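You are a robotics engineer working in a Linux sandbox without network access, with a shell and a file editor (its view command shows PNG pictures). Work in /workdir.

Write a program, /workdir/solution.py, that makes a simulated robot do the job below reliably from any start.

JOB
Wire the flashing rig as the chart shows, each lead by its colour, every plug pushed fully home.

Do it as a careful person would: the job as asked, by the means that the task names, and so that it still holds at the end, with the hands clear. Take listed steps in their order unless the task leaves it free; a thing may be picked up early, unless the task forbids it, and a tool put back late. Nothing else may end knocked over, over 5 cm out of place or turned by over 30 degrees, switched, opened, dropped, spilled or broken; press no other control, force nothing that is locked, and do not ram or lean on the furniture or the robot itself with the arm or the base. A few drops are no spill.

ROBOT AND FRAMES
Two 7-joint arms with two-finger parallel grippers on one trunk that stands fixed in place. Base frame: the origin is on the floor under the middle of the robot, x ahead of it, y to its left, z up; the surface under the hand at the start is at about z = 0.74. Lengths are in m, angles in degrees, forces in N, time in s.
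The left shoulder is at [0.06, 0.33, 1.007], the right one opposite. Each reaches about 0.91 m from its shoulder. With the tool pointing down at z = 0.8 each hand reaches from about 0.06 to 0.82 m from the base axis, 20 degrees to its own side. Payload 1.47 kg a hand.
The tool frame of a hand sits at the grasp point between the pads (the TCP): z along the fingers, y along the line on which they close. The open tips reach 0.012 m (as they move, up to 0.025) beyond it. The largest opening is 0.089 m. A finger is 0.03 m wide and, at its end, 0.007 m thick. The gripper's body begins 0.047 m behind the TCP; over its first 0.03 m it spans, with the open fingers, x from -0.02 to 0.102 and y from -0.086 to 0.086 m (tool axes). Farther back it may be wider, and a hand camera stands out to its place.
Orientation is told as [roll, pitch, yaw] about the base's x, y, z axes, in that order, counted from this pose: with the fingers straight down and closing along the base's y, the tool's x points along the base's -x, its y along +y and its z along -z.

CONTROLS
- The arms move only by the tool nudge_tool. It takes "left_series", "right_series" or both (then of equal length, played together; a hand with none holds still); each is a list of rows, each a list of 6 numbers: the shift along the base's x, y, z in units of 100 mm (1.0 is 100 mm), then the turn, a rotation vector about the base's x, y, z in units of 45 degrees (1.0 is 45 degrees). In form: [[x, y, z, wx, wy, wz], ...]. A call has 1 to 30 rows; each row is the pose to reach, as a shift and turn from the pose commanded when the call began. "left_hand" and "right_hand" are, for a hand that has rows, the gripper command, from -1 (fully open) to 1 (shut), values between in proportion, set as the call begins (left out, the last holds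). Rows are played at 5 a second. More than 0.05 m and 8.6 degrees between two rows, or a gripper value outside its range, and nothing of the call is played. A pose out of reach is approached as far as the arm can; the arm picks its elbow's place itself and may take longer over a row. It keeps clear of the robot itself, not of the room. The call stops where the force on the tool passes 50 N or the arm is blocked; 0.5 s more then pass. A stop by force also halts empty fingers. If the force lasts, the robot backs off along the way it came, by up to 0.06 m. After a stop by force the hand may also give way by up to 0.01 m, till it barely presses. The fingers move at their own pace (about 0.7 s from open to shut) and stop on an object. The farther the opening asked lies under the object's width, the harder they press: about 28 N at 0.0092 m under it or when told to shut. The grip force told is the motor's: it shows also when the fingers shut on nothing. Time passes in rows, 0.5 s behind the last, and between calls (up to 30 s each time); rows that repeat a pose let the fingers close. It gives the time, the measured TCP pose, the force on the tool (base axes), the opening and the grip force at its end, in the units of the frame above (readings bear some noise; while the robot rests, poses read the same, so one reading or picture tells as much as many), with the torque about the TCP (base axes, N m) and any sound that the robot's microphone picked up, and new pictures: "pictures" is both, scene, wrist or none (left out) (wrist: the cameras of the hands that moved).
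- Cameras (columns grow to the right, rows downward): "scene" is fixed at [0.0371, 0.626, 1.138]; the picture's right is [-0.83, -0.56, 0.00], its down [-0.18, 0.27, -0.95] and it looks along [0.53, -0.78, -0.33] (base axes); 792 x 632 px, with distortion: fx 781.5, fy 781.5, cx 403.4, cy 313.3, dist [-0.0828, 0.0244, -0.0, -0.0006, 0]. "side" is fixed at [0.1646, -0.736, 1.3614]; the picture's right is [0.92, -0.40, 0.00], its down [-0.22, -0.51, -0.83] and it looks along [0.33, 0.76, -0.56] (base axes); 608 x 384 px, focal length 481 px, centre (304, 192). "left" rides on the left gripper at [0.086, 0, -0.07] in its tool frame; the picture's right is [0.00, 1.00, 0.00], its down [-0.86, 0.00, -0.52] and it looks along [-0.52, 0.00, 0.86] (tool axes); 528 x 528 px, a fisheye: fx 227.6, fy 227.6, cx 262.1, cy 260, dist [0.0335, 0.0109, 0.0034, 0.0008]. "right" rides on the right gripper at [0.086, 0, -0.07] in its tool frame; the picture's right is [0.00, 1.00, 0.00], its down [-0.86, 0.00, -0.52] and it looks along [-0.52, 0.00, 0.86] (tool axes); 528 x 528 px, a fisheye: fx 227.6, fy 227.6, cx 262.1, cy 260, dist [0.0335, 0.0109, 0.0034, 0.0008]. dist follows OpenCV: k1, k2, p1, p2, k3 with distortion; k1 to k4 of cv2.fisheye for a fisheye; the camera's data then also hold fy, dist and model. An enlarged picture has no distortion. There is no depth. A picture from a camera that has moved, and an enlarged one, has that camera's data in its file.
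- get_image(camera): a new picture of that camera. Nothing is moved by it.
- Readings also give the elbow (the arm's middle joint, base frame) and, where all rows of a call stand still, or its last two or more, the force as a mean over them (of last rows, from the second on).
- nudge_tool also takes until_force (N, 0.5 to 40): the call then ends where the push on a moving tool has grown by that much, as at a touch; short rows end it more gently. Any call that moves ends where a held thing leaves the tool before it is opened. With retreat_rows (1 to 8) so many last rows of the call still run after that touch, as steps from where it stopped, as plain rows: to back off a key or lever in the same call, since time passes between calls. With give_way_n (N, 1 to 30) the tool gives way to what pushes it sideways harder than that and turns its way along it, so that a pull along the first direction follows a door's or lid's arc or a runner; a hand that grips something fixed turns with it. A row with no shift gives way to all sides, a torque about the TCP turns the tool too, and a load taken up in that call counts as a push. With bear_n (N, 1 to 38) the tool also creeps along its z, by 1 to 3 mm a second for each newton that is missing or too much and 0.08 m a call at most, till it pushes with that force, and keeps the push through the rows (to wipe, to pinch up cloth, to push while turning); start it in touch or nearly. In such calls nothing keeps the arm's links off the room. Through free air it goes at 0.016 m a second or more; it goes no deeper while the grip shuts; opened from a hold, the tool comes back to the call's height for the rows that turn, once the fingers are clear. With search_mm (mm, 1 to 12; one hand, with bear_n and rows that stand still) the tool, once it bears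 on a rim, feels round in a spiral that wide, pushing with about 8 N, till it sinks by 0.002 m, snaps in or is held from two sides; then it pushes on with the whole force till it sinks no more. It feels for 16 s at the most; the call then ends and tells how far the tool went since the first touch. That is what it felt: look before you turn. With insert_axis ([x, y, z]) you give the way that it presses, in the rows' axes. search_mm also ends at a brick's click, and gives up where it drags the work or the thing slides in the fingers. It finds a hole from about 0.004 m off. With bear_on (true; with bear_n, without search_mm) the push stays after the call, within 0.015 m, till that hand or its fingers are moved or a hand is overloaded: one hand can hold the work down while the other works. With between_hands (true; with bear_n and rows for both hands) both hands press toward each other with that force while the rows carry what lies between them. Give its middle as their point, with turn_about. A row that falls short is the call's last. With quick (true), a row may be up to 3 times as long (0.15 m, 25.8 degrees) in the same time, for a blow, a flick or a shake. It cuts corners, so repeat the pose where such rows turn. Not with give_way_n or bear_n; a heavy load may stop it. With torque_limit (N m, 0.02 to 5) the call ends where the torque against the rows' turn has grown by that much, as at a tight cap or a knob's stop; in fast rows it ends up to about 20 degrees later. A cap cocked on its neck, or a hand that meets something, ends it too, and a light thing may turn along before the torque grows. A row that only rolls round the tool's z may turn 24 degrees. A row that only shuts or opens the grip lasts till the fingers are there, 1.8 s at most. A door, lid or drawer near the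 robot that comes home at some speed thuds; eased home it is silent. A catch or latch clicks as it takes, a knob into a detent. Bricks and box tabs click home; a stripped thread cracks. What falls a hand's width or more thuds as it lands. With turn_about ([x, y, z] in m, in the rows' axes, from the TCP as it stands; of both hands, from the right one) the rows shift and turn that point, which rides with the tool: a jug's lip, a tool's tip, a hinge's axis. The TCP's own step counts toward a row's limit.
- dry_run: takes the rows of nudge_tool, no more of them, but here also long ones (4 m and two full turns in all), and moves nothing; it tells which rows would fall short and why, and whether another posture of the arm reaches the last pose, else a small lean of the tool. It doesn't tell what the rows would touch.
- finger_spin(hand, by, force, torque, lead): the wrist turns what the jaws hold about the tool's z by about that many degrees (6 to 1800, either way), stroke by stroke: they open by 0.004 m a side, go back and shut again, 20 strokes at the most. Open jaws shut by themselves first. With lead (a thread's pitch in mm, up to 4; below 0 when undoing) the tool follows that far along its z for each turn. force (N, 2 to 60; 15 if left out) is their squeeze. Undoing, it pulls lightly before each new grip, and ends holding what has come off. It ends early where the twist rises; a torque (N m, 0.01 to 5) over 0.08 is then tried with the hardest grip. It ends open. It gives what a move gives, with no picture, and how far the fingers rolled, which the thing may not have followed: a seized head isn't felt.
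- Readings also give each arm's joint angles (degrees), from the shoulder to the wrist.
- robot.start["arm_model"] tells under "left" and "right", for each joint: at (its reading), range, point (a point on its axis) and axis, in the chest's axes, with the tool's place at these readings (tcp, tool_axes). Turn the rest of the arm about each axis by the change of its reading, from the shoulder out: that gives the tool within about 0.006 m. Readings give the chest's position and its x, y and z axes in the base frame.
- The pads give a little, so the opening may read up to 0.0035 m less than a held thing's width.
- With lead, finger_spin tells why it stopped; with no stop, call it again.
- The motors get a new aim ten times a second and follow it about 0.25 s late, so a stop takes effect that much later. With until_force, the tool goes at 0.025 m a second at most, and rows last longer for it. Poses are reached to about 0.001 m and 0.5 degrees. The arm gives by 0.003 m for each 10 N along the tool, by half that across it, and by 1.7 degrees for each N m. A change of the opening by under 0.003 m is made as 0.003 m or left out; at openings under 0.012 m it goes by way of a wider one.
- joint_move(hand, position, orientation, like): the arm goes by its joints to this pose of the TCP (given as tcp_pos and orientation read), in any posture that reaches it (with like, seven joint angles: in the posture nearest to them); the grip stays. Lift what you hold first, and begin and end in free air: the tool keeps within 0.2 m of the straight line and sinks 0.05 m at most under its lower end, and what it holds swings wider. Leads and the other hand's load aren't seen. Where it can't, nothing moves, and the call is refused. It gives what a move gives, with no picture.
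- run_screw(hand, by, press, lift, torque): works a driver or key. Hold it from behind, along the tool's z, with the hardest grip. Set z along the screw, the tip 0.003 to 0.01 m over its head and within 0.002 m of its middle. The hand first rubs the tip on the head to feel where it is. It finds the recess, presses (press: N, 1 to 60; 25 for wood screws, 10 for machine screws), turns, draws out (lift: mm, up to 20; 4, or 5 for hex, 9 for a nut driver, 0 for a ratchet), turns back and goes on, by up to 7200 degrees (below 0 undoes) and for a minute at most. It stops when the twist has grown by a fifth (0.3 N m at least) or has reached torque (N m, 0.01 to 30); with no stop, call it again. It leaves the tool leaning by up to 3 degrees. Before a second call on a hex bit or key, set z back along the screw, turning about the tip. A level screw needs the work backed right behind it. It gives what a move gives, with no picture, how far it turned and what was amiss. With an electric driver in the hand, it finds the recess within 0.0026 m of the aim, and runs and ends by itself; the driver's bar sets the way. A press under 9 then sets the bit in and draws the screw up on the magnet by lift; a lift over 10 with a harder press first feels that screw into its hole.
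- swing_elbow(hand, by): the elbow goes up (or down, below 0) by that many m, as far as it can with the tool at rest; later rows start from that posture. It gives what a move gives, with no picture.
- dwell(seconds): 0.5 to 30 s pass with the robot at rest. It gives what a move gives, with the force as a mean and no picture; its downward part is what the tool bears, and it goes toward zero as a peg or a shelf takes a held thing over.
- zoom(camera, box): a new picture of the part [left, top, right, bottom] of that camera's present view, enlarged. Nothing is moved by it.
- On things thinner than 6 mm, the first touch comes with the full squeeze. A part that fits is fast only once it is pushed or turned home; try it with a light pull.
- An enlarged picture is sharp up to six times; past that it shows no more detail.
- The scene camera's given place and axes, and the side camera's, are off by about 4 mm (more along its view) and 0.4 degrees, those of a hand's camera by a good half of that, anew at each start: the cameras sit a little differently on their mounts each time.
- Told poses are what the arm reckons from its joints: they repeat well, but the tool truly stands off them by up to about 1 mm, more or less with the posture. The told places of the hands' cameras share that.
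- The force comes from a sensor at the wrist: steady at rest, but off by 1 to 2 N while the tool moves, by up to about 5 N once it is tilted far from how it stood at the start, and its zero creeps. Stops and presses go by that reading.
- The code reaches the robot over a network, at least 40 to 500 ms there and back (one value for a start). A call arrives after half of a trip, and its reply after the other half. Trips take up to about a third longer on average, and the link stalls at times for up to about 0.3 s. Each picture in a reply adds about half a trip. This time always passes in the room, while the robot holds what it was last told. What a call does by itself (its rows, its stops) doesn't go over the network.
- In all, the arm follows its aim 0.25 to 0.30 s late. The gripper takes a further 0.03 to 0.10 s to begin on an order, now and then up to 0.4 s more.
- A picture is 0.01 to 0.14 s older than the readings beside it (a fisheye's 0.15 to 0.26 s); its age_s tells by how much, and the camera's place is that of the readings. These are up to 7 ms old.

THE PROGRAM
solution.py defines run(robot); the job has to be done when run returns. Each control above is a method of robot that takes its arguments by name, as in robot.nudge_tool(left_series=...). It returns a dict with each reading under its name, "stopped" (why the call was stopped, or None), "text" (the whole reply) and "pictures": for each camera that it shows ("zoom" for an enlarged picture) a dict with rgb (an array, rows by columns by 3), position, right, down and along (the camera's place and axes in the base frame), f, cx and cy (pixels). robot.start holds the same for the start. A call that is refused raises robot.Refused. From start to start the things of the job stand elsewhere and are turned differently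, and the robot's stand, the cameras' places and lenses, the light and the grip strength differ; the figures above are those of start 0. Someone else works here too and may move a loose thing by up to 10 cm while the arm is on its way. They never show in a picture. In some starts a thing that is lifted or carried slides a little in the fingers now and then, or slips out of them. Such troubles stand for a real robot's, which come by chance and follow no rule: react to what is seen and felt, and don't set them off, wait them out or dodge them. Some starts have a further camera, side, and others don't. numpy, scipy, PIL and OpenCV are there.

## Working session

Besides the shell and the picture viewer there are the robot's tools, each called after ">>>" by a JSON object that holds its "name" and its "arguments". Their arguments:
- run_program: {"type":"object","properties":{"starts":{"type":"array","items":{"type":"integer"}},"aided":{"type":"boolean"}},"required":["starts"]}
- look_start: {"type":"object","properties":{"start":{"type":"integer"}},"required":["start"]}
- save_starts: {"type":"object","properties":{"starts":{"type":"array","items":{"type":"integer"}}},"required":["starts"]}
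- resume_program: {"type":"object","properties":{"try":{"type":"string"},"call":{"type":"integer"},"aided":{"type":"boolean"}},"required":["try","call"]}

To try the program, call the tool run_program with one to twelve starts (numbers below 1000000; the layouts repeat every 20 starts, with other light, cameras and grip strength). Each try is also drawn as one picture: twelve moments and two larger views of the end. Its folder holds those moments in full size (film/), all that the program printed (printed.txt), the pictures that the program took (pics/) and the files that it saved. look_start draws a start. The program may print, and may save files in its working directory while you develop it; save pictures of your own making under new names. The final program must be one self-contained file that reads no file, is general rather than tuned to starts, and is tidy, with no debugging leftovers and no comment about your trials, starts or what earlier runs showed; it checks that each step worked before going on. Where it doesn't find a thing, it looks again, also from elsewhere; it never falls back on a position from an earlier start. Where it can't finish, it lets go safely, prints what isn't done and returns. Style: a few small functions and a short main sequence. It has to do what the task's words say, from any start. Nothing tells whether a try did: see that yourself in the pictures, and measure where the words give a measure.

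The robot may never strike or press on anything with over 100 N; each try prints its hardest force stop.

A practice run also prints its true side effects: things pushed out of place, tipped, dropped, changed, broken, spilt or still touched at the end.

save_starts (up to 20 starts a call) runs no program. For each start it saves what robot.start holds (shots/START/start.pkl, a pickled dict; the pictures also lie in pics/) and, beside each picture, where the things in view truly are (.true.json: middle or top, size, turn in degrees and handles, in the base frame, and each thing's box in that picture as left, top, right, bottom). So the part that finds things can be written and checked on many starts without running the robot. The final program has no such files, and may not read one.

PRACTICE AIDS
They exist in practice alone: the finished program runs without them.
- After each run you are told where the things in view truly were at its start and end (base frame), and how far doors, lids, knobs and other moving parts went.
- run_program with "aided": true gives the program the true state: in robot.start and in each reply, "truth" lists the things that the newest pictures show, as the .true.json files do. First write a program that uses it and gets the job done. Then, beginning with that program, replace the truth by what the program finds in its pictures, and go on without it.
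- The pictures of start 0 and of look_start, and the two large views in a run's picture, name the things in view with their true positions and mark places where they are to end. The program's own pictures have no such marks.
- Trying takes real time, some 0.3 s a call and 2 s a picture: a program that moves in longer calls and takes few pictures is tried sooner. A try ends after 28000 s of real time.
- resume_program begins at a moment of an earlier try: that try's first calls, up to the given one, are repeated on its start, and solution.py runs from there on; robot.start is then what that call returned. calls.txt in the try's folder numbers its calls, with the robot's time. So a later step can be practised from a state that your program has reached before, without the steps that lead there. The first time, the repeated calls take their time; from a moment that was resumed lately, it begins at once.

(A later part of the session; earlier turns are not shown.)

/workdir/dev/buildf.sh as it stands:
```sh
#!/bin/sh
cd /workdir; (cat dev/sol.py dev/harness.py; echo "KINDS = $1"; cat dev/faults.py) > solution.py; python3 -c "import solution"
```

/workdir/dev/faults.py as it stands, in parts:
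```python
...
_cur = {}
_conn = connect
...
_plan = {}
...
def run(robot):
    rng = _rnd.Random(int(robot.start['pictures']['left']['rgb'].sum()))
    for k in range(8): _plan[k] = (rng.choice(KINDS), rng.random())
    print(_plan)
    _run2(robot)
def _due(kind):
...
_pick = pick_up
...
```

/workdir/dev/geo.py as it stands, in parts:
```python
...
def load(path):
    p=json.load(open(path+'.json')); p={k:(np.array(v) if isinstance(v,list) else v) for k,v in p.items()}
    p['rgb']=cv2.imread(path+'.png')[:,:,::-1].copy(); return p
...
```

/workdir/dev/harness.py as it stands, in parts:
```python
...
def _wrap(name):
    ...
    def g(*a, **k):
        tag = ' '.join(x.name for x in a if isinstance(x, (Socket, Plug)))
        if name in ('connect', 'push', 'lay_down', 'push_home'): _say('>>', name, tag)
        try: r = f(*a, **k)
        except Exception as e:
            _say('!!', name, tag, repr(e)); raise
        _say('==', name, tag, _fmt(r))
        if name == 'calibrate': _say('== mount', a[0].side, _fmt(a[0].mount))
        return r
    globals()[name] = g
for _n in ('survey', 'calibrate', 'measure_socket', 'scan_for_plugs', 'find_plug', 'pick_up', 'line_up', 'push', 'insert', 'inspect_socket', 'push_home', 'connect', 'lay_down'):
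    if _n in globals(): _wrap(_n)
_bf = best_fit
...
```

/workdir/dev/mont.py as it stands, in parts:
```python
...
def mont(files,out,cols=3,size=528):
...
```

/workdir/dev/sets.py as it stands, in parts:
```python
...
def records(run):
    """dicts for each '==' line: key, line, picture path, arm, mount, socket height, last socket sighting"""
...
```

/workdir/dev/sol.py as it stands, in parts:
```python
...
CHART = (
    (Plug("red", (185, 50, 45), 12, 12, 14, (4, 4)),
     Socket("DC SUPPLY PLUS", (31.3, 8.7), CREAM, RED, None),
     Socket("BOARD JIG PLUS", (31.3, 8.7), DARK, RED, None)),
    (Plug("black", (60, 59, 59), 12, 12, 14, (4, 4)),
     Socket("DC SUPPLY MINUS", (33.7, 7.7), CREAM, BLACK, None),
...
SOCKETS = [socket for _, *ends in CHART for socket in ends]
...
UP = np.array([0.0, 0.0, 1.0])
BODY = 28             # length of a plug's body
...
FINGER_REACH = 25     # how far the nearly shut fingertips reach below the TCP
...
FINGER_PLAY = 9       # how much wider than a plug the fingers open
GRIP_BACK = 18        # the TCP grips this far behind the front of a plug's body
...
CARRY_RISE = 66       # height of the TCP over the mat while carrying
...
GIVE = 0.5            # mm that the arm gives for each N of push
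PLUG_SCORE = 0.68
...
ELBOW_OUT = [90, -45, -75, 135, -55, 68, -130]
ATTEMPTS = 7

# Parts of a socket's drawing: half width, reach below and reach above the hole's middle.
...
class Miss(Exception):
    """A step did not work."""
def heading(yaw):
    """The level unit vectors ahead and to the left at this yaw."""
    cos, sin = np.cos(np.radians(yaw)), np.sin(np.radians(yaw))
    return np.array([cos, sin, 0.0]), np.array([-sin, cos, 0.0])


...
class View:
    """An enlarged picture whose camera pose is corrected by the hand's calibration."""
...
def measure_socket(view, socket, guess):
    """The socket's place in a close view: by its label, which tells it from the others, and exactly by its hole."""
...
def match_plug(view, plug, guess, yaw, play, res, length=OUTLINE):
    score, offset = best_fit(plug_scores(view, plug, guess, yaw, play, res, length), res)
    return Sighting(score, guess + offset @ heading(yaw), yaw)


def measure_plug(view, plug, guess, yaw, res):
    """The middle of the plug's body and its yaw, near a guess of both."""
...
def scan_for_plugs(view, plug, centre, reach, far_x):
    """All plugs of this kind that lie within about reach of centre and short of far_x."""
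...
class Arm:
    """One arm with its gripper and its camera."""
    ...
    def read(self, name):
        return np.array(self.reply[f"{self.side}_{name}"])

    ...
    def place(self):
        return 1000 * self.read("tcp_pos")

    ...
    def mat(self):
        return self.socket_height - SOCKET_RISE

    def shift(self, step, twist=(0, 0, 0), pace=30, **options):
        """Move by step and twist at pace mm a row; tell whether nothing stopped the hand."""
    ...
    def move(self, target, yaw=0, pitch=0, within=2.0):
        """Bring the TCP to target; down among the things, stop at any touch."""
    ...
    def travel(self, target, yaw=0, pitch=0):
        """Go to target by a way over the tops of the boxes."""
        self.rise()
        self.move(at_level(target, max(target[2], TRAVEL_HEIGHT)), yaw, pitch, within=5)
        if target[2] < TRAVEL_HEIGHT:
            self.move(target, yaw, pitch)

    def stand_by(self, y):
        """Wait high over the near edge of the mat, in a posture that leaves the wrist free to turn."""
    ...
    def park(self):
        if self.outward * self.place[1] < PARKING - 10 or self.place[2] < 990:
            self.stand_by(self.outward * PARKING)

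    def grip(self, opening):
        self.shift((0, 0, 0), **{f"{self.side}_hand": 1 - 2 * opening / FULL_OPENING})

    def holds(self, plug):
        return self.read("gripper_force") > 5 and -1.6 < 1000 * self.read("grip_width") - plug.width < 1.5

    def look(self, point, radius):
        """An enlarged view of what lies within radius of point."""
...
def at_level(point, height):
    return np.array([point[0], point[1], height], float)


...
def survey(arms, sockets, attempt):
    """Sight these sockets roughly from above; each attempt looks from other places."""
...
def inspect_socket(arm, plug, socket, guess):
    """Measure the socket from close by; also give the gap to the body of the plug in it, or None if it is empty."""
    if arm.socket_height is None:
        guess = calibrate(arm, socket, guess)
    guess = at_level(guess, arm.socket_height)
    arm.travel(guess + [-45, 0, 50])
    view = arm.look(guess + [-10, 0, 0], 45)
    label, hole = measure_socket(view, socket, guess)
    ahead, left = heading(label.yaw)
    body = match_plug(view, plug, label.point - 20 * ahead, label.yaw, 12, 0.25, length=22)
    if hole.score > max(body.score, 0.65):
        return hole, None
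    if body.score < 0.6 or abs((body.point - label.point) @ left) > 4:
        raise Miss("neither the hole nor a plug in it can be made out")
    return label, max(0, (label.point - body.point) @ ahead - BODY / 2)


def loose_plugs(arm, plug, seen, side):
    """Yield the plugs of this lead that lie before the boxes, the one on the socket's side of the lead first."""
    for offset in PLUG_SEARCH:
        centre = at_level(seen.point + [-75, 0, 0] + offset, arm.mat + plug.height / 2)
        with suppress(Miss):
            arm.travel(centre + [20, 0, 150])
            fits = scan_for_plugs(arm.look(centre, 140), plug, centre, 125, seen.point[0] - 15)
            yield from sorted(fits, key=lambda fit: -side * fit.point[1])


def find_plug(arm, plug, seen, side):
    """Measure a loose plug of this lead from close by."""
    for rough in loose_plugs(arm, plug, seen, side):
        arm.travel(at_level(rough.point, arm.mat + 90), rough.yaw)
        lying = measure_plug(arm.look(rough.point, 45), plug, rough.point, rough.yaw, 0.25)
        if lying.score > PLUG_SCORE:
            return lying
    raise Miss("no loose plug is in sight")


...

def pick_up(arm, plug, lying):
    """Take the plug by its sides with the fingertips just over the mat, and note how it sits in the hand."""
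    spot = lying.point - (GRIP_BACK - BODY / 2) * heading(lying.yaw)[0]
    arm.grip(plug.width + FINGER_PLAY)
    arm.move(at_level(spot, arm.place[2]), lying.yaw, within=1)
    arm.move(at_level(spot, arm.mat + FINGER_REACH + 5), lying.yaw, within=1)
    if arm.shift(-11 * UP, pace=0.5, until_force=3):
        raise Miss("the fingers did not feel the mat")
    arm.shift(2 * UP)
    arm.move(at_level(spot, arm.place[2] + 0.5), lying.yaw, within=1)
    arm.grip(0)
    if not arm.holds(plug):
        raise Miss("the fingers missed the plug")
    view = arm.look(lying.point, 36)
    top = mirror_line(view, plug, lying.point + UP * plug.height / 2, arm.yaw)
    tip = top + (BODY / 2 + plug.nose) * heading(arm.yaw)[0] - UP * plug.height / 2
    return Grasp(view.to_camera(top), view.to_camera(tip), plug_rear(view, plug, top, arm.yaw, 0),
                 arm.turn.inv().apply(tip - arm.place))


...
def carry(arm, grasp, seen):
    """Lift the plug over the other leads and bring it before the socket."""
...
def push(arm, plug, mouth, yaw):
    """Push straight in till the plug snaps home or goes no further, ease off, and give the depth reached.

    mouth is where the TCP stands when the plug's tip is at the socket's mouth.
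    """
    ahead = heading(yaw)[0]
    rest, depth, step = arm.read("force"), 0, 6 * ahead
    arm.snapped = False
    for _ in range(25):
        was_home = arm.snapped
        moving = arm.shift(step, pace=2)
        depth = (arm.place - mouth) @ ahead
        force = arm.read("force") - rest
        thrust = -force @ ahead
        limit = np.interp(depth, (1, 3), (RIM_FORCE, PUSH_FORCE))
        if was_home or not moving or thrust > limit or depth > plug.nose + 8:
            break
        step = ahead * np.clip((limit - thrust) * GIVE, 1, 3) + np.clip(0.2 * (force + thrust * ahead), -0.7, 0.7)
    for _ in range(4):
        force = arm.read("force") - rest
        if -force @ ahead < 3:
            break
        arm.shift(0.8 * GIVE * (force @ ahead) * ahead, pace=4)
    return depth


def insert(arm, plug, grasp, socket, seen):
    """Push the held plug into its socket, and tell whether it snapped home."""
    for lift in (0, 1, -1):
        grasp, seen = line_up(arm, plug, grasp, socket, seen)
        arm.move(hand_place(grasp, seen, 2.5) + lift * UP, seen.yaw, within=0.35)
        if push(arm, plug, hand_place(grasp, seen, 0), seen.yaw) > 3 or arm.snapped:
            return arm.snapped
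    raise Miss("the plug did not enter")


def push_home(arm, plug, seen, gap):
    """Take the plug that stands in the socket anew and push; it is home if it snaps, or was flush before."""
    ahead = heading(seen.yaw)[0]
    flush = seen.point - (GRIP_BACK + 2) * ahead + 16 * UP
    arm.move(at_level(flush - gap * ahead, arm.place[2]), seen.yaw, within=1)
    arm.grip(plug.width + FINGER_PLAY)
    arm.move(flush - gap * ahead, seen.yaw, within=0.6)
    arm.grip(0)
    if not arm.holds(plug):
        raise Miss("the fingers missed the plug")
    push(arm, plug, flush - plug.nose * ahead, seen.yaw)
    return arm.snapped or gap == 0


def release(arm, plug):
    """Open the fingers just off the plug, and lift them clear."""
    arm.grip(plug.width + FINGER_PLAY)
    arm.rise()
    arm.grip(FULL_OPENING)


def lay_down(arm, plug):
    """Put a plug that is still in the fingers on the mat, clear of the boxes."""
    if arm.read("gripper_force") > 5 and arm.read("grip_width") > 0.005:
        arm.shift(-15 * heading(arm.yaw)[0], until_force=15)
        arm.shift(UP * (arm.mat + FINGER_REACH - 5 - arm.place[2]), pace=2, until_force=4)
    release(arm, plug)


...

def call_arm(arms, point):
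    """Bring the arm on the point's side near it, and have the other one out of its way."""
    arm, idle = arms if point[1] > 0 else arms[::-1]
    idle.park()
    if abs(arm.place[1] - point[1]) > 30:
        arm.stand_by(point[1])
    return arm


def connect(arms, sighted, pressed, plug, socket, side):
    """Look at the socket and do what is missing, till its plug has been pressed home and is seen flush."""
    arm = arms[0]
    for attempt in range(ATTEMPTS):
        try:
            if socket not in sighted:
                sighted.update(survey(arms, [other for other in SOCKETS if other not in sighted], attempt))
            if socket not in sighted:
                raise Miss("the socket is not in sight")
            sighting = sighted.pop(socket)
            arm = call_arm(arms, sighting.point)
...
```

View /workdir/start0/pics/000_scene.png

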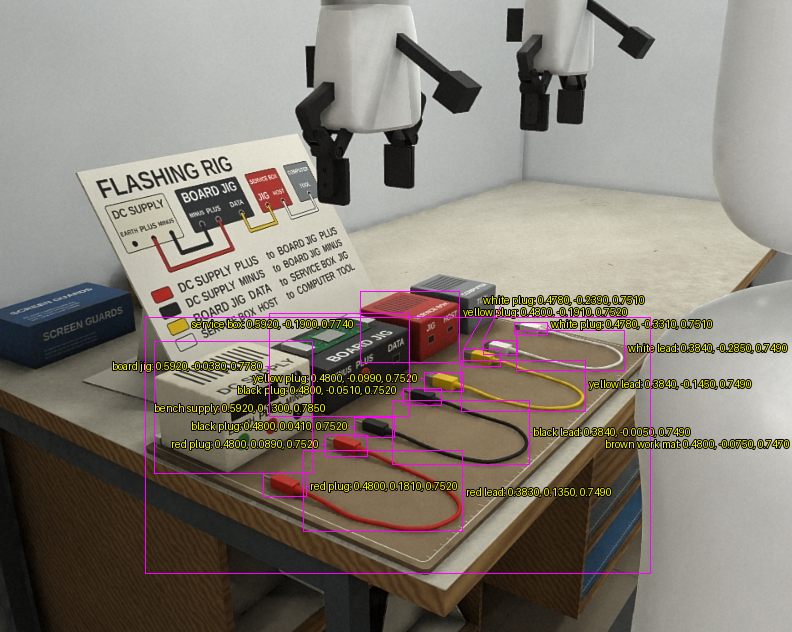

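```bash
cd /workdir; ls runs/018_start35 runs/018_start35/film; ls runs/018_start35/pics | tail -5; cat dev/mont.py; cat dev/sets.py; cat tmp/t16.py
```

```text
runs/018_start35:
calls.txt
film
film.png
log.txt
pics
printed.txt
solution.py

runs/018_start35/film:
00_0s.png
01_48s.png
02_97s.png
03_159s.png
04_253s.png
05_393s.png
06_636s.png
07_784s.png
08_967s.png
09_1192s.png
10_1466s.png
11_1762s.png
990_zoom.png
993_zoom.json
993_zoom.png
996_zoom.json
996_zoom.png
import sys,cv2,numpy as np
def mont(files,out,cols=3,size=528):
    ims=[]
    for f in files:
        im=cv2.imread(f) if isinstance(f,str) else f
        s=size/max(im.shape[:2]); im=cv2.resize(im,None,fx=s,fy=s,interpolation=cv2.INTER_AREA if s<1 else cv2.INTER_CUBIC)
        c=np.zeros((size,size,3),np.uint8); c[:im.shape[0],:im.shape[1]]=im[:size,:size]
        if isinstance(f,str): cv2.putText(c,f.split('/')[-1][:-4],(5,18),0,.55,(0,255,0),1)
        ims.append(c)
    while len(ims)%cols: ims.append(np.zeros_like(ims[0]))
    cv2.imwrite(out,np.vstack([np.hstack(ims[i:i+cols]) for i in range(0,len(ims),cols)]))
if __name__=='__main__':
    mont(sys.argv[4:],sys.argv[1],int(sys.argv[2]),int(sys.argv[3]))
import sys,re,glob,numpy as np
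sys.path.insert(0,'/workdir/dev')
from geo import load
def num(s): return [float(x) for x in re.findall(r'-?\d+\.?\d*(?:e[-+]?\d+)?',s)]
def records(run):
    """dicts for each '==' line: key, line, picture path, arm, mount, socket height, last socket sighting"""
    files=sorted(glob.glob(run+'/pics/*_zoom.png'),key=lambda f:int(f.split('/')[-1].split('_')[0]))
    n=-1; M={}; H={}; arm=None; seen=None; out=[]; place=None; conn=None
    for l in open(run+'/log.txt'):
        m=re.match(r'   \d+ (nudge|joint) (\w).* p \[(.*?)\] o \[(.*?)\]',l)
        if m: arm=m[2]; place=np.array(num(m[3])); ori=np.array(num(m[4]))
        if re.match(r'   (\d+) zoom',l): n+=1
        if l.startswith('== calibrate'): h=num(l)[-1]
        if l.startswith('== mount'): M[l[9]]=np.array(num(l)); H[l[9]]=h
        if l.startswith('>> connect'): conn=l.split(None,3)[2:]; conn[1]=conn[1].strip()
        if l.startswith('== measure_socket'): v=num(l); seen=(np.array(v[1:4]),v[4])
        if l[:2] in('==','!!') and n>=0 and n<len(files): out.append(dict(key=l.split()[1],line=l.strip(),path=files[n][:-4],mount=M.get(arm),H=H.get(arm),seen=seen,place=place,ori=ori,conn=conn,run=run))
    return out
import sys; sys.path.insert(0,'dev')
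from sets import *; import sol; from sol import *
from multiprocessing import Pool
from collections import defaultdict
cv2.setNumThreads(1)
sol.PLUG_SCORE=0.5
P={p.name:p for p,*_ in CHART}; S={s.name:s for s in SOCKETS}
def job(r):
    plug=P[r['conn'][0]]; socket=S[r['conn'][1]]; view=View(load(r['path']),r['mount']); v=num(r['line'])
    if r['key']=='scan_for_plugs':
        centre=at_level(r['place']-[20,0,0],r['H']-26+plug.height/2)
        fits=scan_for_plugs(view,plug,centre,125,r['seen'][0][0]-15)
        old=[np.array(v[i+1:i+4]) for i in range(0,len(v),5) if v[i]>0.85]
        good=[f.score for f in fits if any(np.linalg.norm(f.point-o)<5 for o in old)]; bad=[f for f in fits if not any(np.linalg.norm(f.point-o)<5 for o in old)]
        return ('scan',plug.name),[min(good+[1]),len(old)-len(good),max([f.score for f in bad]+[0])],r,bad
    if r['key']=='find_plug':
        pt=np.array(v[1:4]); f=measure_plug(view,plug,pt+[1,1,0],v[4]+2,0.25)
        return ('close',plug.name),[f.score,*(np.array(heading(v[4]))@(f.point-pt)),f.yaw-v[4]],r,None
    if r['key']=='inspect_socket':
        pt=np.array(v[1:4]); label,hole=measure_socket(view,socket,pt+[3,-3,0]); ahead,left=heading(label.yaw)
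        body=match_plug(view,plug,label.point-20*ahead,label.yaw,12,0.25,length=22)
        if 'None' in r['line']: return ('empty',socket.name),[label.score,hole.score,body.score,*(hole.point-pt)[:2],label.yaw-v[4]],r,None
        return ('full',socket.name),[label.score,hole.score,body.score,(label.point-body.point)@ahead-14,(label.point-body.point)@left],r,None
if __name__=='__main__':
    R=[r for run in sys.argv[1:] for r in records(run) if r['key'] in('scan_for_plugs','find_plug','inspect_socket') and r['line'][0]=='=']
    O=defaultdict(list)
    with Pool(2) as p:
        for k,a,r,bad in p.map(job,R):
            O[k].append(a)
            if bad and bad[0].score>0.66: print(r['path'],k,[(round(float(f.score),2),f.point.round().tolist(),round(f.yaw)) for f in bad])
    for k in sorted(O):
        a=np.array(O[k]); print(k[0],k[1].ljust(17),len(a),' | '.join(f"{lo:.2f} {hi:.2f}" for lo,hi in zip(a.min(0),a.max(0))))
```

```bash
cd /workdir; cat > tmp/m1.py <<'E'
import sys; sys.path.insert(0,'dev')
from sets import *; from mont import mont
fs=[]
for run,keys in (('runs/018_start31',[('scan_for_plugs','BOARD JIG MINUS')]),('runs/018_start32',[('inspect_socket','BOARD JIG PLUS'),('scan_for_plugs','BOARD JIG MINUS'),('scan_for_plugs','BOARD JIG PLUS')]),('runs/018_start35',[('scan_for_plugs','BOARD JIG PLUS'),('scan_for_plugs','DC SUPPLY MINUS')])):
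    R=records(run)
    for key,s in keys:
        rr=[r for r in R if r['key']==key and r['conn'][1]==s]
        r=rr[2] if len(rr)>2 else rr[-1]
        print(r['path'],r['line'])
        fs.append(r['path']+'.png')
mont(fs,'tmp/a.png',3,520)
E
python3 tmp/m1.py
```

```text
runs/018_start31/pics/296_zoom == scan_for_plugs black []
runs/018_start32/pics/160_zoom !! inspect_socket red BOARD JIG PLUS Miss('neither the hole nor a plug in it can be made out')
runs/018_start32/pics/478_zoom == scan_for_plugs black [S(0.81,[414.3 109.7 751.6],-171.3)]
runs/018_start32/pics/831_zoom == scan_for_plugs red [S(0.95,[428.3  86.2 751.6],-22.3)]
runs/018_start35/pics/187_zoom == scan_for_plugs red [S(0.94,[448.5  99.7 751.4],4.0)]
runs/018_start35/pics/315_zoom == scan_for_plugs black [S(0.92,[430.7  77.  751.4],-1.9)]
```

View /workdir/tmp/a.png

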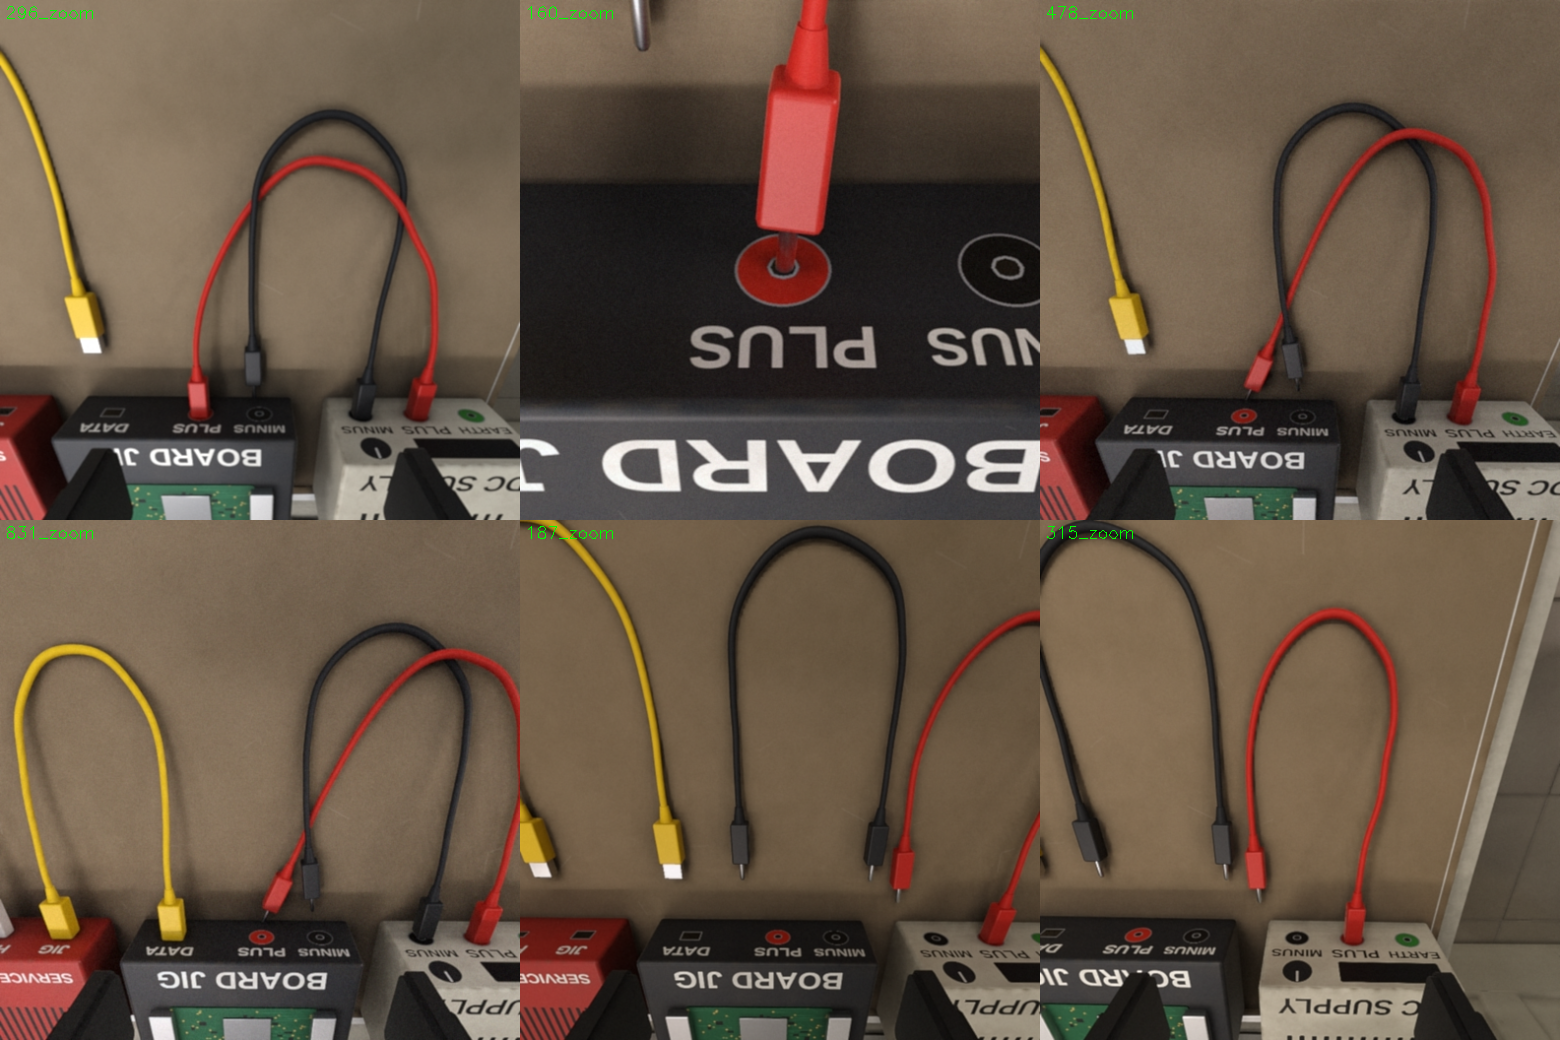

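```bash
cd /workdir; cp dev/sol.py dev/sol_v3.py; python3 - <<'E'
s=open('dev/sol.py').read()
def rep(a,b):
    global s
    assert s.count(a)==1,(s.count(a),a)
    s=s.replace(a,b)
rep('''ATTEMPTS = 7
''','''SPARE_GRIPS = ((-42, 12), (22, 21), (-24, 21), (-65, 16))  # how far ahead of the plug's middle, and how wide
ATTEMPTS, MOST_PUSHES = 8, 3
''')
rep('''    if body.score < 0.6 or abs((body.point - label.point) @ left) > 4:
        raise Miss("neither the hole nor a plug in it can be made out")
    return label, max(0, (label.point - body.point) @ ahead - BODY / 2)''','''    if body.score < 0.6 or abs((body.point - label.point) @ left) > 8:
        raise Miss("neither the hole nor a plug in it can be made out")
    return label, max(0, (label.point - body.point) @ ahead - BODY / 2)''')
rep('''        arm.travel(at_level(rough.point, arm.mat + 90), rough.yaw)
        lying = measure_plug(arm.look(rough.point, 45), plug, rough.point, rough.yaw, 0.25)
        if lying.score > PLUG_SCORE:
            return lying
''','''        with suppress(Miss):
            arm.travel(at_level(rough.point, arm.mat + 90), rough.yaw)
            lying = measure_plug(arm.look(rough.point, 45), plug, rough.point, rough.yaw, 0.25)
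            if lying.score > PLUG_SCORE:
                return lying
''')
rep('''def pick_up(arm, plug, lying):
    """Take the plug by its sides with the fingertips just over the mat, and note how it sits in the hand."""
    spot = lying.point - (GRIP_BACK - BODY / 2) * heading(lying.yaw)[0]
    arm.grip(plug.width + FINGER_PLAY)
    arm.move(at_level(spot, arm.place[2]), lying.yaw, within=1)
    arm.move(at_level(spot, arm.mat + FINGER_REACH + 5), lying.yaw, within=1)
    if arm.shift(-11 * UP, pace=0.5, until_force=3):
        raise Miss("the fingers did not feel the mat")
    arm.shift(2 * UP)
    arm.move(at_level(spot, arm.place[2] + 0.5), lying.yaw, within=1)
    arm.grip(0)
    if not arm.holds(plug):
        raise Miss("the fingers missed the plug")
''','''def pinch(arm, lying, offset, opening):
    """Shut the fingers on the lead, offset ahead of the plug's middle, with their tips just over the mat."""
    spot = lying.point + offset * heading(lying.yaw)[0]
    arm.grip(opening)
    arm.move(at_level(spot, arm.place[2]), lying.yaw, within=1)
    arm.move(at_level(spot, arm.mat + FINGER_REACH + 5), lying.yaw, within=1)
    if arm.shift(-11 * UP, pace=0.5, until_force=3):
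        raise Miss("the fingers did not feel the mat")
    arm.shift(2 * UP)
    arm.move(at_level(spot, arm.place[2] + 0.5), lying.yaw, within=1)
    arm.grip(0)


def draw_clear(arm, lying, seen):
    """Take a hemmed-in plug wherever the fingers get down, and bring it over the free place before its socket."""
    for offset, opening in SPARE_GRIPS:
        with suppress(Miss):
            arm.move(at_level(arm.place, arm.mat + CARRY_RISE), lying.yaw)
            pinch(arm, lying, offset, opening)
            if arm.read("grip_width") > 0.001:
                arm.move(at_level(arm.place, arm.mat + CARRY_RISE), lying.yaw)
                arm.move(at_level(seen.point + (offset - 45) * heading(seen.yaw)[0], arm.mat + CARRY_RISE), seen.yaw)
                return


def pick_up(arm, plug, lying, seen):
    """Take the plug by its sides, and note how it sits in the hand."""
    try:
        pinch(arm, lying, BODY / 2 - GRIP_BACK, plug.width + FINGER_PLAY)
    except Miss:
        draw_clear(arm, lying, seen)
        raise
    if not arm.holds(plug):
        raise Miss("the fingers missed the plug")
''')
rep('''        force = arm.read("force") - rest
        if -force @ ahead < 3:
            break
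        arm.shift(0.8 * GIVE * (force @ ahead) * ahead, pace=4)
    return depth''','''        force = arm.read("force") - rest
        if np.linalg.norm(force) < 4:
            break
        arm.shift(0.4 * GIVE * (force + (force @ ahead) * ahead), pace=4)
    return depth''')
rep('''    """Push the held plug into its socket, and tell whether it snapped home."""''','''    """Line the held plug up with its socket and push it in; where it meets the rim, try higher and lower."""''')
rep('''> 3 or arm.snapped:
            return arm.snapped
''','''> 3 or arm.snapped:
            return
''')
rep('''    """Take the plug that stands in the socket anew and push; it is home if it snaps, or was flush before."""''','''    """Take the plug that stands in the socket anew, and push it further."""''')
rep('''    arm.grip(plug.width + FINGER_PLAY)
    arm.move(flush - gap''','''    arm.grip(plug.width + 2 * FINGER_PLAY)
    arm.move(flush - gap''')
rep('''    push(arm, plug, flush - plug.nose * ahead, seen.yaw)
    return arm.snapped or gap == 0
''','''    push(arm, plug, flush - plug.nose * ahead, seen.yaw)
''')
rep('''arm.read("grip_width") > 0.005:''','''arm.read("grip_width") > 0.001:''')
i=s.index('def call_arm(')
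s=s[:i]+'''class Link:
    """One end of a lead (side 1 is the left one), the socket that it belongs in, and how it has been pushed."""

    def __init__(self, plug, socket, side):
        self.plug, self.socket, self.side = plug, socket, side
        self.name = f"{plug.name} lead to {socket.name}"
        self.pushes, self.snapped = 0, False

    def is_home(self, gap):
        """A plug is home if it snapped in and stayed there, or is flush after two pushes with the whole force."""
        return gap < 3 if self.snapped else gap < 1 and self.pushes > 1


def call_arm(arms, point):
    """Bring the arm on the point's side near it, and have the other one out of its way."""
    arm, idle = arms if point[1] > 0 else arms[::-1]
    idle.park()
    if abs(arm.place[1] - point[1]) > 30:
        arm.stand_by(point[1])
    return arm


def connect(arms, sighted, link):
    """Look at the socket and do what is missing, till its plug is seen to be home."""
    arm, plug, socket = arms[0], link.plug, link.socket
    for attempt in range(ATTEMPTS):
        try:
            if socket not in sighted:
                sighted.update(survey(arms, [other for other in SOCKETS if other not in sighted], attempt))
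            if socket not in sighted:
                raise Miss("the socket is not in sight")
            sighting = sighted.pop(socket)
            arm = call_arm(arms, sighting.point)
            seen, gap = inspect_socket(arm, plug, socket, sighting.point)
            sighted[socket] = sighting
            if gap is None:
                link.pushes, link.snapped = 0, False
                grasp = pick_up(arm, plug, find_plug(arm, plug, seen, link.side), seen)
                carry(arm, grasp, seen)
                insert(arm, plug, grasp, socket, seen)
            elif link.is_home(gap) or link.pushes == MOST_PUSHES:
                return link.is_home(gap)
            else:
                push_home(arm, plug, seen, gap)
            link.pushes, link.snapped = link.pushes + 1, arm.snapped
            release(arm, plug)
        except (Miss, arm.robot.Refused) as trouble:
            print(f"{link.name}: {trouble}")
            lay_down(arm, plug)
    return False


def run(robot):
    arms = [Arm(robot, "left"), Arm(robot, "right")]
    links = [Link(plug, socket, side) for plug, *ends in CHART for socket, side in zip(ends, (1, -1))]
    sighted = {}
    # The second round checks that every plug still holds, and makes up for what is missing.
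    for _ in range(2):
        undone = [link.name for link in links if not connect(arms, sighted, link)]
    for arm in arms:
        arm.park()
    print("Not done: " + ", ".join(undone) if undone else "All eight plugs are home.")
'''
open('dev/sol.py','w').write(s)

h=open('dev/harness.py').read()
h=h.replace("tag = ' '.join(x.name for x in a if isinstance(x, (Socket, Plug)))","tag = ' '.join(x.name if not isinstance(x, Link) else x.plug.name + ' ' + x.socket.name for x in a if isinstance(x, (Socket, Plug, Link)))")
h=h.replace("'connect', 'lay_down'):\n","'connect', 'lay_down', 'draw_clear'):\n").replace("('connect', 'push', 'lay_down', 'push_home')","('connect', 'push', 'lay_down', 'push_home', 'draw_clear')")
open('dev/harness.py','w').write(h)
f=open('dev/faults.py').read()
f=f.replace('''def connect(arms, sighted, pressed, plug, socket, side):
    _cur.update(plug=plug, socket=socket, k=SOCKETS.index(socket))
    return _conn(arms, sighted, pressed, plug, socket, side)''','''def connect(arms, sighted, link):
    _cur.update(plug=link.plug, socket=link.socket, k=SOCKETS.index(link.socket))
    return _conn(arms, sighted, link)''').replace('def pick_up(arm, plug, lying):\n    g = _pick(arm, plug, lying)','def pick_up(arm, plug, lying, seen):\n    g = _pick(arm, plug, lying, seen)')
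open('dev/faults.py','w').write(f)
E
sh dev/buildf.sh "['drop','drop','short','deaf','off']"; grep -n "draw_clear" solution.py
cat > tmp/t17.py <<'E'
import sys; sys.path.insert(0,'dev')
from sets import *; import sol; from sol import *
P={p.name:p for p,*_ in CHART}; S={s.name:s for s in SOCKETS}
sol.PLUG_SCORE=0.5
for run,key,s in (('runs/018_start31','scan_for_plugs','BOARD JIG MINUS'),('runs/018_start32','scan_for_plugs','BOARD JIG MINUS'),('runs/018_start32','inspect_socket','BOARD JIG PLUS'),('runs/018_start34','inspect_socket','BOARD JIG MINUS')):
    R=[r for r in records(run) if r['key']==key and r['conn'][1]==s]
    for r in R[:6]:
        plug=P[r['conn'][0]]; socket=S[s]; view=View(load(r['path']),r['mount'])
        if key=='scan_for_plugs':
            centre=at_level(r['place']-[20,0,0],r['H']-26+plug.height/2)
            fits=scan_for_plugs(view,plug,centre,125,r['seen'][0][0]-15)
            print(r['path'],r['seen'][0],[(round(float(f.score),2),f.point.round().tolist(),round(f.yaw)) for f in fits])
        else:
            label,hole=measure_socket(view,socket,r['seen'][0]); ahead,left=heading(label.yaw)
            body=match_plug(view,plug,label.point-20*ahead,label.yaw,12,0.25,length=22)
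            print(r['path'],np.round([label.score,hole.score,body.score,(label.point-body.point)@ahead-14,(label.point-body.point)@left],2))
E
python3 tmp/t17.py
```

```text
507:def draw_clear(arm, lying, seen):
524:        draw_clear(arm, lying, seen)
711:        if name in ('connect', 'push', 'lay_down', 'push_home', 'draw_clear'): _say('>>', name, tag)
719:for _n in ('survey', 'calibrate', 'measure_socket', 'scan_for_plugs', 'find_plug', 'pick_up', 'line_up', 'push', 'insert', 'inspect_socket', 'push_home', 'connect', 'lay_down', 'draw_clear'):
runs/018_start31/pics/250_zoom [546.3 168.9 772.2] [(0.91, [484.0, 102.0, 752.0], -19), (0.52, [387.0, 223.0, 752.0], 59)]
runs/018_start31/pics/283_zoom [546.6 168.8 772.2] [(0.82, [517.0, 164.0, 752.0], 1), (0.52, [401.0, 244.0, 752.0], 47)]
runs/018_start31/pics/296_zoom [546.7 168.7 772.2] [(0.81, [517.0, 164.0, 752.0], 1), (0.52, [401.0, 244.0, 752.0], 47)]
runs/018_start31/pics/298_zoom [546.7 168.7 772.2] [(0.67, [517.0, 163.0, 752.0], 1), (0.6, [345.0, 371.0, 752.0], -87), (0.53, [404.0, 247.0, 752.0], 41)]
runs/018_start31/pics/300_zoom [546.7 168.7 772.2] [(0.75, [518.0, 164.0, 752.0], 2)]
runs/018_start31/pics/315_zoom [546.3 168.8 772.2] [(0.83, [517.0, 164.0, 752.0], 1), (0.51, [401.0, 244.0, 752.0], 47)]
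runs/018_start32/pics/437_zoom [451.3 117.1 771.6] [(0.93, [391.0, 51.0, 752.0], -25)]
runs/018_start32/pics/466_zoom [451.5 117.1 771.6] [(0.95, [417.0, 110.0, 752.0], 7)]
runs/018_start32/pics/478_zoom [450.9 116.8 771.6] [(0.95, [416.0, 110.0, 752.0], 8)]
runs/018_start32/pics/491_zoom [451.1 116.7 771.6] [(0.95, [417.0, 110.0, 752.0], 8)]
runs/018_start32/pics/503_zoom [451.1 116.8 771.6] [(0.95, [416.0, 110.0, 752.0], 7)]
runs/018_start32/pics/516_zoom [451.1 116.7 771.6] [(0.95, [416.0, 110.0, 752.0], 8)]
runs/018_start32/pics/101_zoom [0.95 0.91 0.03 1.2  8.78]
runs/018_start32/pics/135_zoom [ 0.95  0.72  0.86 13.05 -4.11]
runs/018_start32/pics/160_zoom [ 0.95  0.74  0.88 13.01 -4.15]
runs/018_start32/pics/185_zoom [ 0.95  0.72  0.89 12.52 -4.09]
runs/018_start32/pics/210_zoom [ 0.95  0.73  0.88 13.02 -4.15]
runs/018_start32/pics/234_zoom [ 0.95  0.74  0.87 13.04 -4.1 ]
runs/018_start34/pics/314_zoom [0.9  0.92 0.4  8.73 7.88]
runs/018_start34/pics/356_zoom [0.9  0.5  0.9  0.65 1.05]
runs/018_start34/pics/385_zoom [0.9  0.49 0.88 0.86 0.58]
runs/018_start34/pics/419_zoom [0.89 0.53 0.84 1.08 0.98]
runs/018_start34/pics/456_zoom [0.9  0.52 0.83 1.32 1.05]
runs/018_start34/pics/494_zoom [0.9  0.52 0.83 1.94 0.34]
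```

```bash
cd /workdir; sed -i 's/else gap < 1 and self.pushes > 1/else gap < 1.5 and self.pushes > 1/' dev/sol.py; python3 - <<'E'
f=open('/workdir/dev/faults.py').read()
f=f.replace("    print(_plan)\n","    _plan[1] = ('drop', 0.22 + 0.4 * rng.random()); _plan[3] = ('drop', 0.3 + 0.7 * rng.random())\n    print({k: (a, round(b, 2)) for k, (a, b) in _plan.items()})\n")
open('/workdir/dev/faults.py','w').write(f)
E
sh dev/buildf.sh "['drop','none','short','deaf','off']"
```

```text
(no output)
```

>>> {"name": "run_program", "arguments": {"starts": [31,32,34,35]}}

```text
start 31: the program ran to its end; ended at 1410 s after 803 calls; force stops 0; side effects: none; picture: runs/019_start31/film.png
truly, at the start (base frame, m): red lead middle [0.385, 0.287, 0.749]; red plug middle [0.482, 0.333, 0.752], turned -90.0 degrees; red plug middle [0.481, 0.241, 0.752], turned -90.0 degrees; black lead middle [0.385, 0.146, 0.749]; black plug middle [0.481, 0.193, 0.752], turned -90.0 degrees; black plug middle [0.481, 0.101, 0.752], turned -90.0 degrees; yellow lead middle [0.385, 0.007, 0.749]; yellow plug middle [0.481, 0.053, 0.752], turned -90.0 degrees; yellow plug middle [0.481, -0.039, 0.752], turned -90.0 degrees; white lead middle [0.385, -0.134, 0.749]; white plug middle [0.479, -0.087, 0.751], turned -90.0 degrees; white plug middle [0.479, -0.179, 0.751], turned -90.0 degrees; mini computer middle [0.593, -0.151, 0.774], turned -90.0 degrees; service box middle [0.593, -0.038, 0.774], turned -90.0 degrees; bench supply middle [0.594, 0.282, 0.785], turned -90.0 degrees; brown work mat middle [0.481, 0.077, 0.747], turned -90.0 degrees
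truly, at the end (base frame, m): red lead middle [0.465, 0.195, 0.76]; red plug middle [0.559, 0.258, 0.772], turned -92.0 degrees; red plug middle [0.556, 0.126, 0.772], turned -92.0 degrees; black lead middle [0.462, 0.198, 0.759]; black plug middle [0.558, 0.218, 0.772], turned -92.0 degrees; black plug middle [0.558, 0.168, 0.772], turned -92.0 degrees; yellow lead middle [0.457, 0.024, 0.759]; yellow plug middle [0.554, 0.063, 0.772], turned -93.0 degrees; yellow plug middle [0.549, -0.021, 0.772], turned -89.0 degrees; white lead middle [0.453, -0.107, 0.759]; white plug middle [0.547, -0.068, 0.771], turned -93.0 degrees; white plug middle [0.546, -0.152, 0.772], turned -91.0 degrees; bench supply middle [0.621, 0.256, 0.785], turned -92.0 degrees; mini computer middle [0.611, -0.153, 0.774], turned -91.0 degrees; brown work mat middle [0.505, 0.077, 0.747], turned -92.0 degrees; board jig middle [0.618, 0.111, 0.778], turned -92.0 degrees
{0: ('deaf', 0.94), 1: ('drop', 0.32), 2: ('off', 0.25), 3: ('drop', 0.32), 4: ('drop', 0.4), 5: ('deaf', 0.12), 6: ('deaf', 0.9), 7: ('none', 0.88)}
red lead to BOARD JIG PLUS: the plug slipped out
red lead to BOARD JIG PLUS: the hand was stopped on its way
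black lead to DC SUPPLY MINUS: the socket is not where it was sighted
black lead to BOARD JIG MINUS: the plug slipped out
black lead to BOARD JIG MINUS: the hand was stopped on its way
yellow lead to BOARD JIG DATA: the plug slipped out
red lead to DC SUPPLY PLUS: the socket is not where it was sighted
Not done: black lead to BOARD JIG MINUS

start 32: the program ran to its end; ended at 1134 s after 707 calls; force stops 1, the hardest at 50 N; side effects: none; picture: runs/019_start32/film.png
truly, at the start (base frame, m): red lead middle [0.283, 0.235, 0.749]; red plug middle [0.38, 0.281, 0.752], turned -90.0 degrees; red plug middle [0.38, 0.189, 0.752], turned -90.0 degrees; black lead middle [0.284, 0.095, 0.749]; black plug middle [0.38, 0.141, 0.752], turned -90.0 degrees; black plug middle [0.38, 0.049, 0.752], turned -90.0 degrees; yellow lead middle [0.283, -0.045, 0.749]; yellow plug middle [0.379, 0.001, 0.752], turned -90.0 degrees; yellow plug middle [0.38, -0.091, 0.752], turned -90.0 degrees; white lead middle [0.284, -0.185, 0.749]; white plug middle [0.378, -0.139, 0.751], turned -90.0 degrees; white plug middle [0.378, -0.231, 0.751], turned -90.0 degrees; mini computer middle [0.492, -0.203, 0.774], turned -90.0 degrees; service box middle [0.492, -0.09, 0.774], turned -90.0 degrees; bench supply middle [0.492, 0.23, 0.785], turned -90.0 degrees; board jig middle [0.492, 0.062, 0.778], turned -90.0 degrees
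truly, at the end (base frame, m): red lead middle [0.346, 0.153, 0.76]; red plug middle [0.437, 0.23, 0.772], turned -90.0 degrees; red plug middle [0.437, 0.076, 0.772], turned -91.0 degrees; black lead middle [0.34, 0.156, 0.76]; black plug middle [0.435, 0.19, 0.772], turned -90.0 degrees; black plug middle [0.437, 0.118, 0.772], turned -90.0 degrees; yellow lead middle [0.34, -0.025, 0.759]; yellow plug middle [0.436, 0.013, 0.772], turned -92.0 degrees; yellow plug middle [0.435, -0.066, 0.772], turned -90.0 degrees; white lead middle [0.34, -0.157, 0.759]; white plug middle [0.433, -0.114, 0.772], turned -90.0 degrees; white plug middle [0.432, -0.203, 0.772], turned -90.0 degrees; bench supply middle [0.499, 0.23, 0.785], turned -90.0 degrees; mini computer middle [0.497, -0.203, 0.774], turned -90.0 degrees; service box middle [0.498, -0.09, 0.774], turned -90.0 degrees; board jig middle [0.499, 0.062, 0.778], turned -90.0 degrees
{0: ('off', 0.0), 1: ('drop', 0.57), 2: ('short', 0.9), 3: ('drop', 0.78), 4: ('drop', 0.43), 5: ('off', 0.83), 6: ('drop', 0.47), 7: ('off', 0.31)}
red lead to BOARD JIG PLUS: the plug slipped out
red lead to BOARD JIG PLUS: the hand was stopped on its way
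red lead to BOARD JIG PLUS: the hand was stopped on its way
black lead to BOARD JIG MINUS: the plug slipped out
black lead to BOARD JIG MINUS: the hand was stopped on its way
yellow lead to BOARD JIG DATA: the plug slipped out
white lead to SERVICE BOX HOST: the plug slipped out
All eight plugs are home.

start 34: the program ran to its end; ended at 1184 s after 690 calls; force stops 0; side effects: none; picture: runs/019_start34/film.png
truly, at the start (base frame, m): red lead middle [0.283, 0.135, 0.749]; red plug middle [0.38, 0.181, 0.752], turned -90.0 degrees; red plug middle [0.38, 0.089, 0.752], turned -90.0 degrees; black lead middle [0.284, -0.005, 0.749]; black plug middle [0.38, 0.041, 0.752], turned -90.0 degrees; black plug middle [0.38, -0.051, 0.752], turned -90.0 degrees; yellow lead middle [0.284, -0.145, 0.749]; yellow plug middle [0.38, -0.099, 0.752], turned -90.0 degrees; yellow plug middle [0.38, -0.191, 0.752], turned -90.0 degrees; white lead middle [0.284, -0.285, 0.749]; white plug middle [0.378, -0.239, 0.751], turned -90.0 degrees; white plug middle [0.378, -0.331, 0.751], turned -90.0 degrees; bench supply middle [0.492, 0.13, 0.785], turned -90.0 degrees; board jig middle [0.492, -0.038, 0.778], turned -90.0 degrees; brown work mat middle [0.38, -0.075, 0.747], turned -90.0 degrees; service box middle [0.492, -0.19, 0.774], turned -90.0 degrees
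truly, at the end (base frame, m): red lead middle [0.345, 0.052, 0.76]; red plug middle [0.436, 0.13, 0.772], turned -89.0 degrees; red plug middle [0.436, -0.025, 0.772], turned -90.0 degrees; black lead middle [0.34, 0.056, 0.759]; black plug middle [0.436, 0.09, 0.772], turned -90.0 degrees; black plug middle [0.436, 0.017, 0.772], turned -90.0 degrees; yellow lead middle [0.34, -0.126, 0.759]; yellow plug middle [0.436, -0.087, 0.772], turned -90.0 degrees; yellow plug middle [0.436, -0.166, 0.772], turned -90.0 degrees; white lead middle [0.341, -0.258, 0.759]; white plug middle [0.434, -0.214, 0.772], turned -90.0 degrees; white plug middle [0.434, -0.303, 0.771], turned -90.0 degrees; mini computer middle [0.499, -0.303, 0.774], turned -90.0 degrees; service box middle [0.499, -0.19, 0.774], turned -90.0 degrees; bench supply middle [0.498, 0.13, 0.785], turned -90.0 degrees; brown work mat middle [0.386, -0.075, 0.747], turned -90.0 degrees
{0: ('none', 0.65), 1: ('drop', 0.43), 2: ('none', 0.78), 3: ('drop', 0.83), 4: ('short', 0.7), 5: ('drop', 0.44), 6: ('drop', 0.47), 7: ('deaf', 0.62)}
red lead to BOARD JIG PLUS: the plug slipped out
black lead to BOARD JIG MINUS: the plug slipped out
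black lead to BOARD JIG MINUS: the hand was stopped on its way
yellow lead to SERVICE BOX JIG: the plug slipped out
white lead to SERVICE BOX HOST: the plug slipped out
All eight plugs are home.

start 35: the program ran to its end; ended at 1070 s after 648 calls; force stops 0; side effects: none; picture: runs/019_start35/film.png
truly, at the start (base frame, m): red lead middle [0.337, 0.175, 0.749]; red plug middle [0.434, 0.22, 0.752], turned -91.0 degrees; red plug middle [0.433, 0.128, 0.752], turned -91.0 degrees; black lead middle [0.336, 0.035, 0.749]; black plug middle [0.432, 0.08, 0.752], turned -91.0 degrees; black plug middle [0.431, -0.012, 0.752], turned -91.0 degrees; yellow lead middle [0.333, -0.105, 0.749]; yellow plug middle [0.43, -0.06, 0.752], turned -91.0 degrees; yellow plug middle [0.429, -0.152, 0.752], turned -91.0 degrees; white lead middle [0.332, -0.245, 0.749]; white plug middle [0.426, -0.2, 0.751], turned -91.0 degrees; white plug middle [0.425, -0.292, 0.751], turned -91.0 degrees; bench supply middle [0.546, 0.167, 0.785], turned -91.0 degrees; service box middle [0.541, -0.153, 0.774], turned -91.0 degrees; mini computer middle [0.54, -0.266, 0.774], turned -91.0 degrees; brown work mat middle [0.431, -0.036, 0.747], turned -91.0 degrees
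truly, at the end (base frame, m): red lead middle [0.395, 0.092, 0.76]; red plug middle [0.487, 0.167, 0.772], turned -90.0 degrees; red plug middle [0.485, 0.013, 0.772], turned -91.0 degrees; black lead middle [0.39, 0.095, 0.759]; black plug middle [0.487, 0.128, 0.772], turned -91.0 degrees; black plug middle [0.485, 0.055, 0.772], turned -91.0 degrees; yellow lead middle [0.388, -0.087, 0.759]; yellow plug middle [0.484, -0.05, 0.772], turned -91.0 degrees; yellow plug middle [0.483, -0.128, 0.772], turned -90.0 degrees; white lead middle [0.387, -0.219, 0.759]; white plug middle [0.48, -0.176, 0.772], turned -91.0 degrees; white plug middle [0.479, -0.265, 0.772], turned -90.0 degrees; mini computer middle [0.543, -0.266, 0.774], turned -91.0 degrees; bench supply middle [0.549, 0.167, 0.785], turned -91.0 degrees; service box middle [0.545, -0.153, 0.774], turned -91.0 degrees; brown work mat middle [0.434, -0.036, 0.747], turned -91.0 degrees
{0: ('drop', 0.94), 1: ('drop', 0.23), 2: ('drop', 0.85), 3: ('drop', 0.96), 4: ('short', 0.58), 5: ('off', 0.35), 6: ('none', 0.23), 7: ('none', 0.86)}
red lead to DC SUPPLY PLUS: the plug slipped out
red lead to BOARD JIG PLUS: the plug slipped out
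black lead to DC SUPPLY MINUS: the plug slipped out
black lead to BOARD JIG MINUS: the plug slipped out
yellow lead to SERVICE BOX JIG: the plug slid in the fingers
All eight plugs are home.
```

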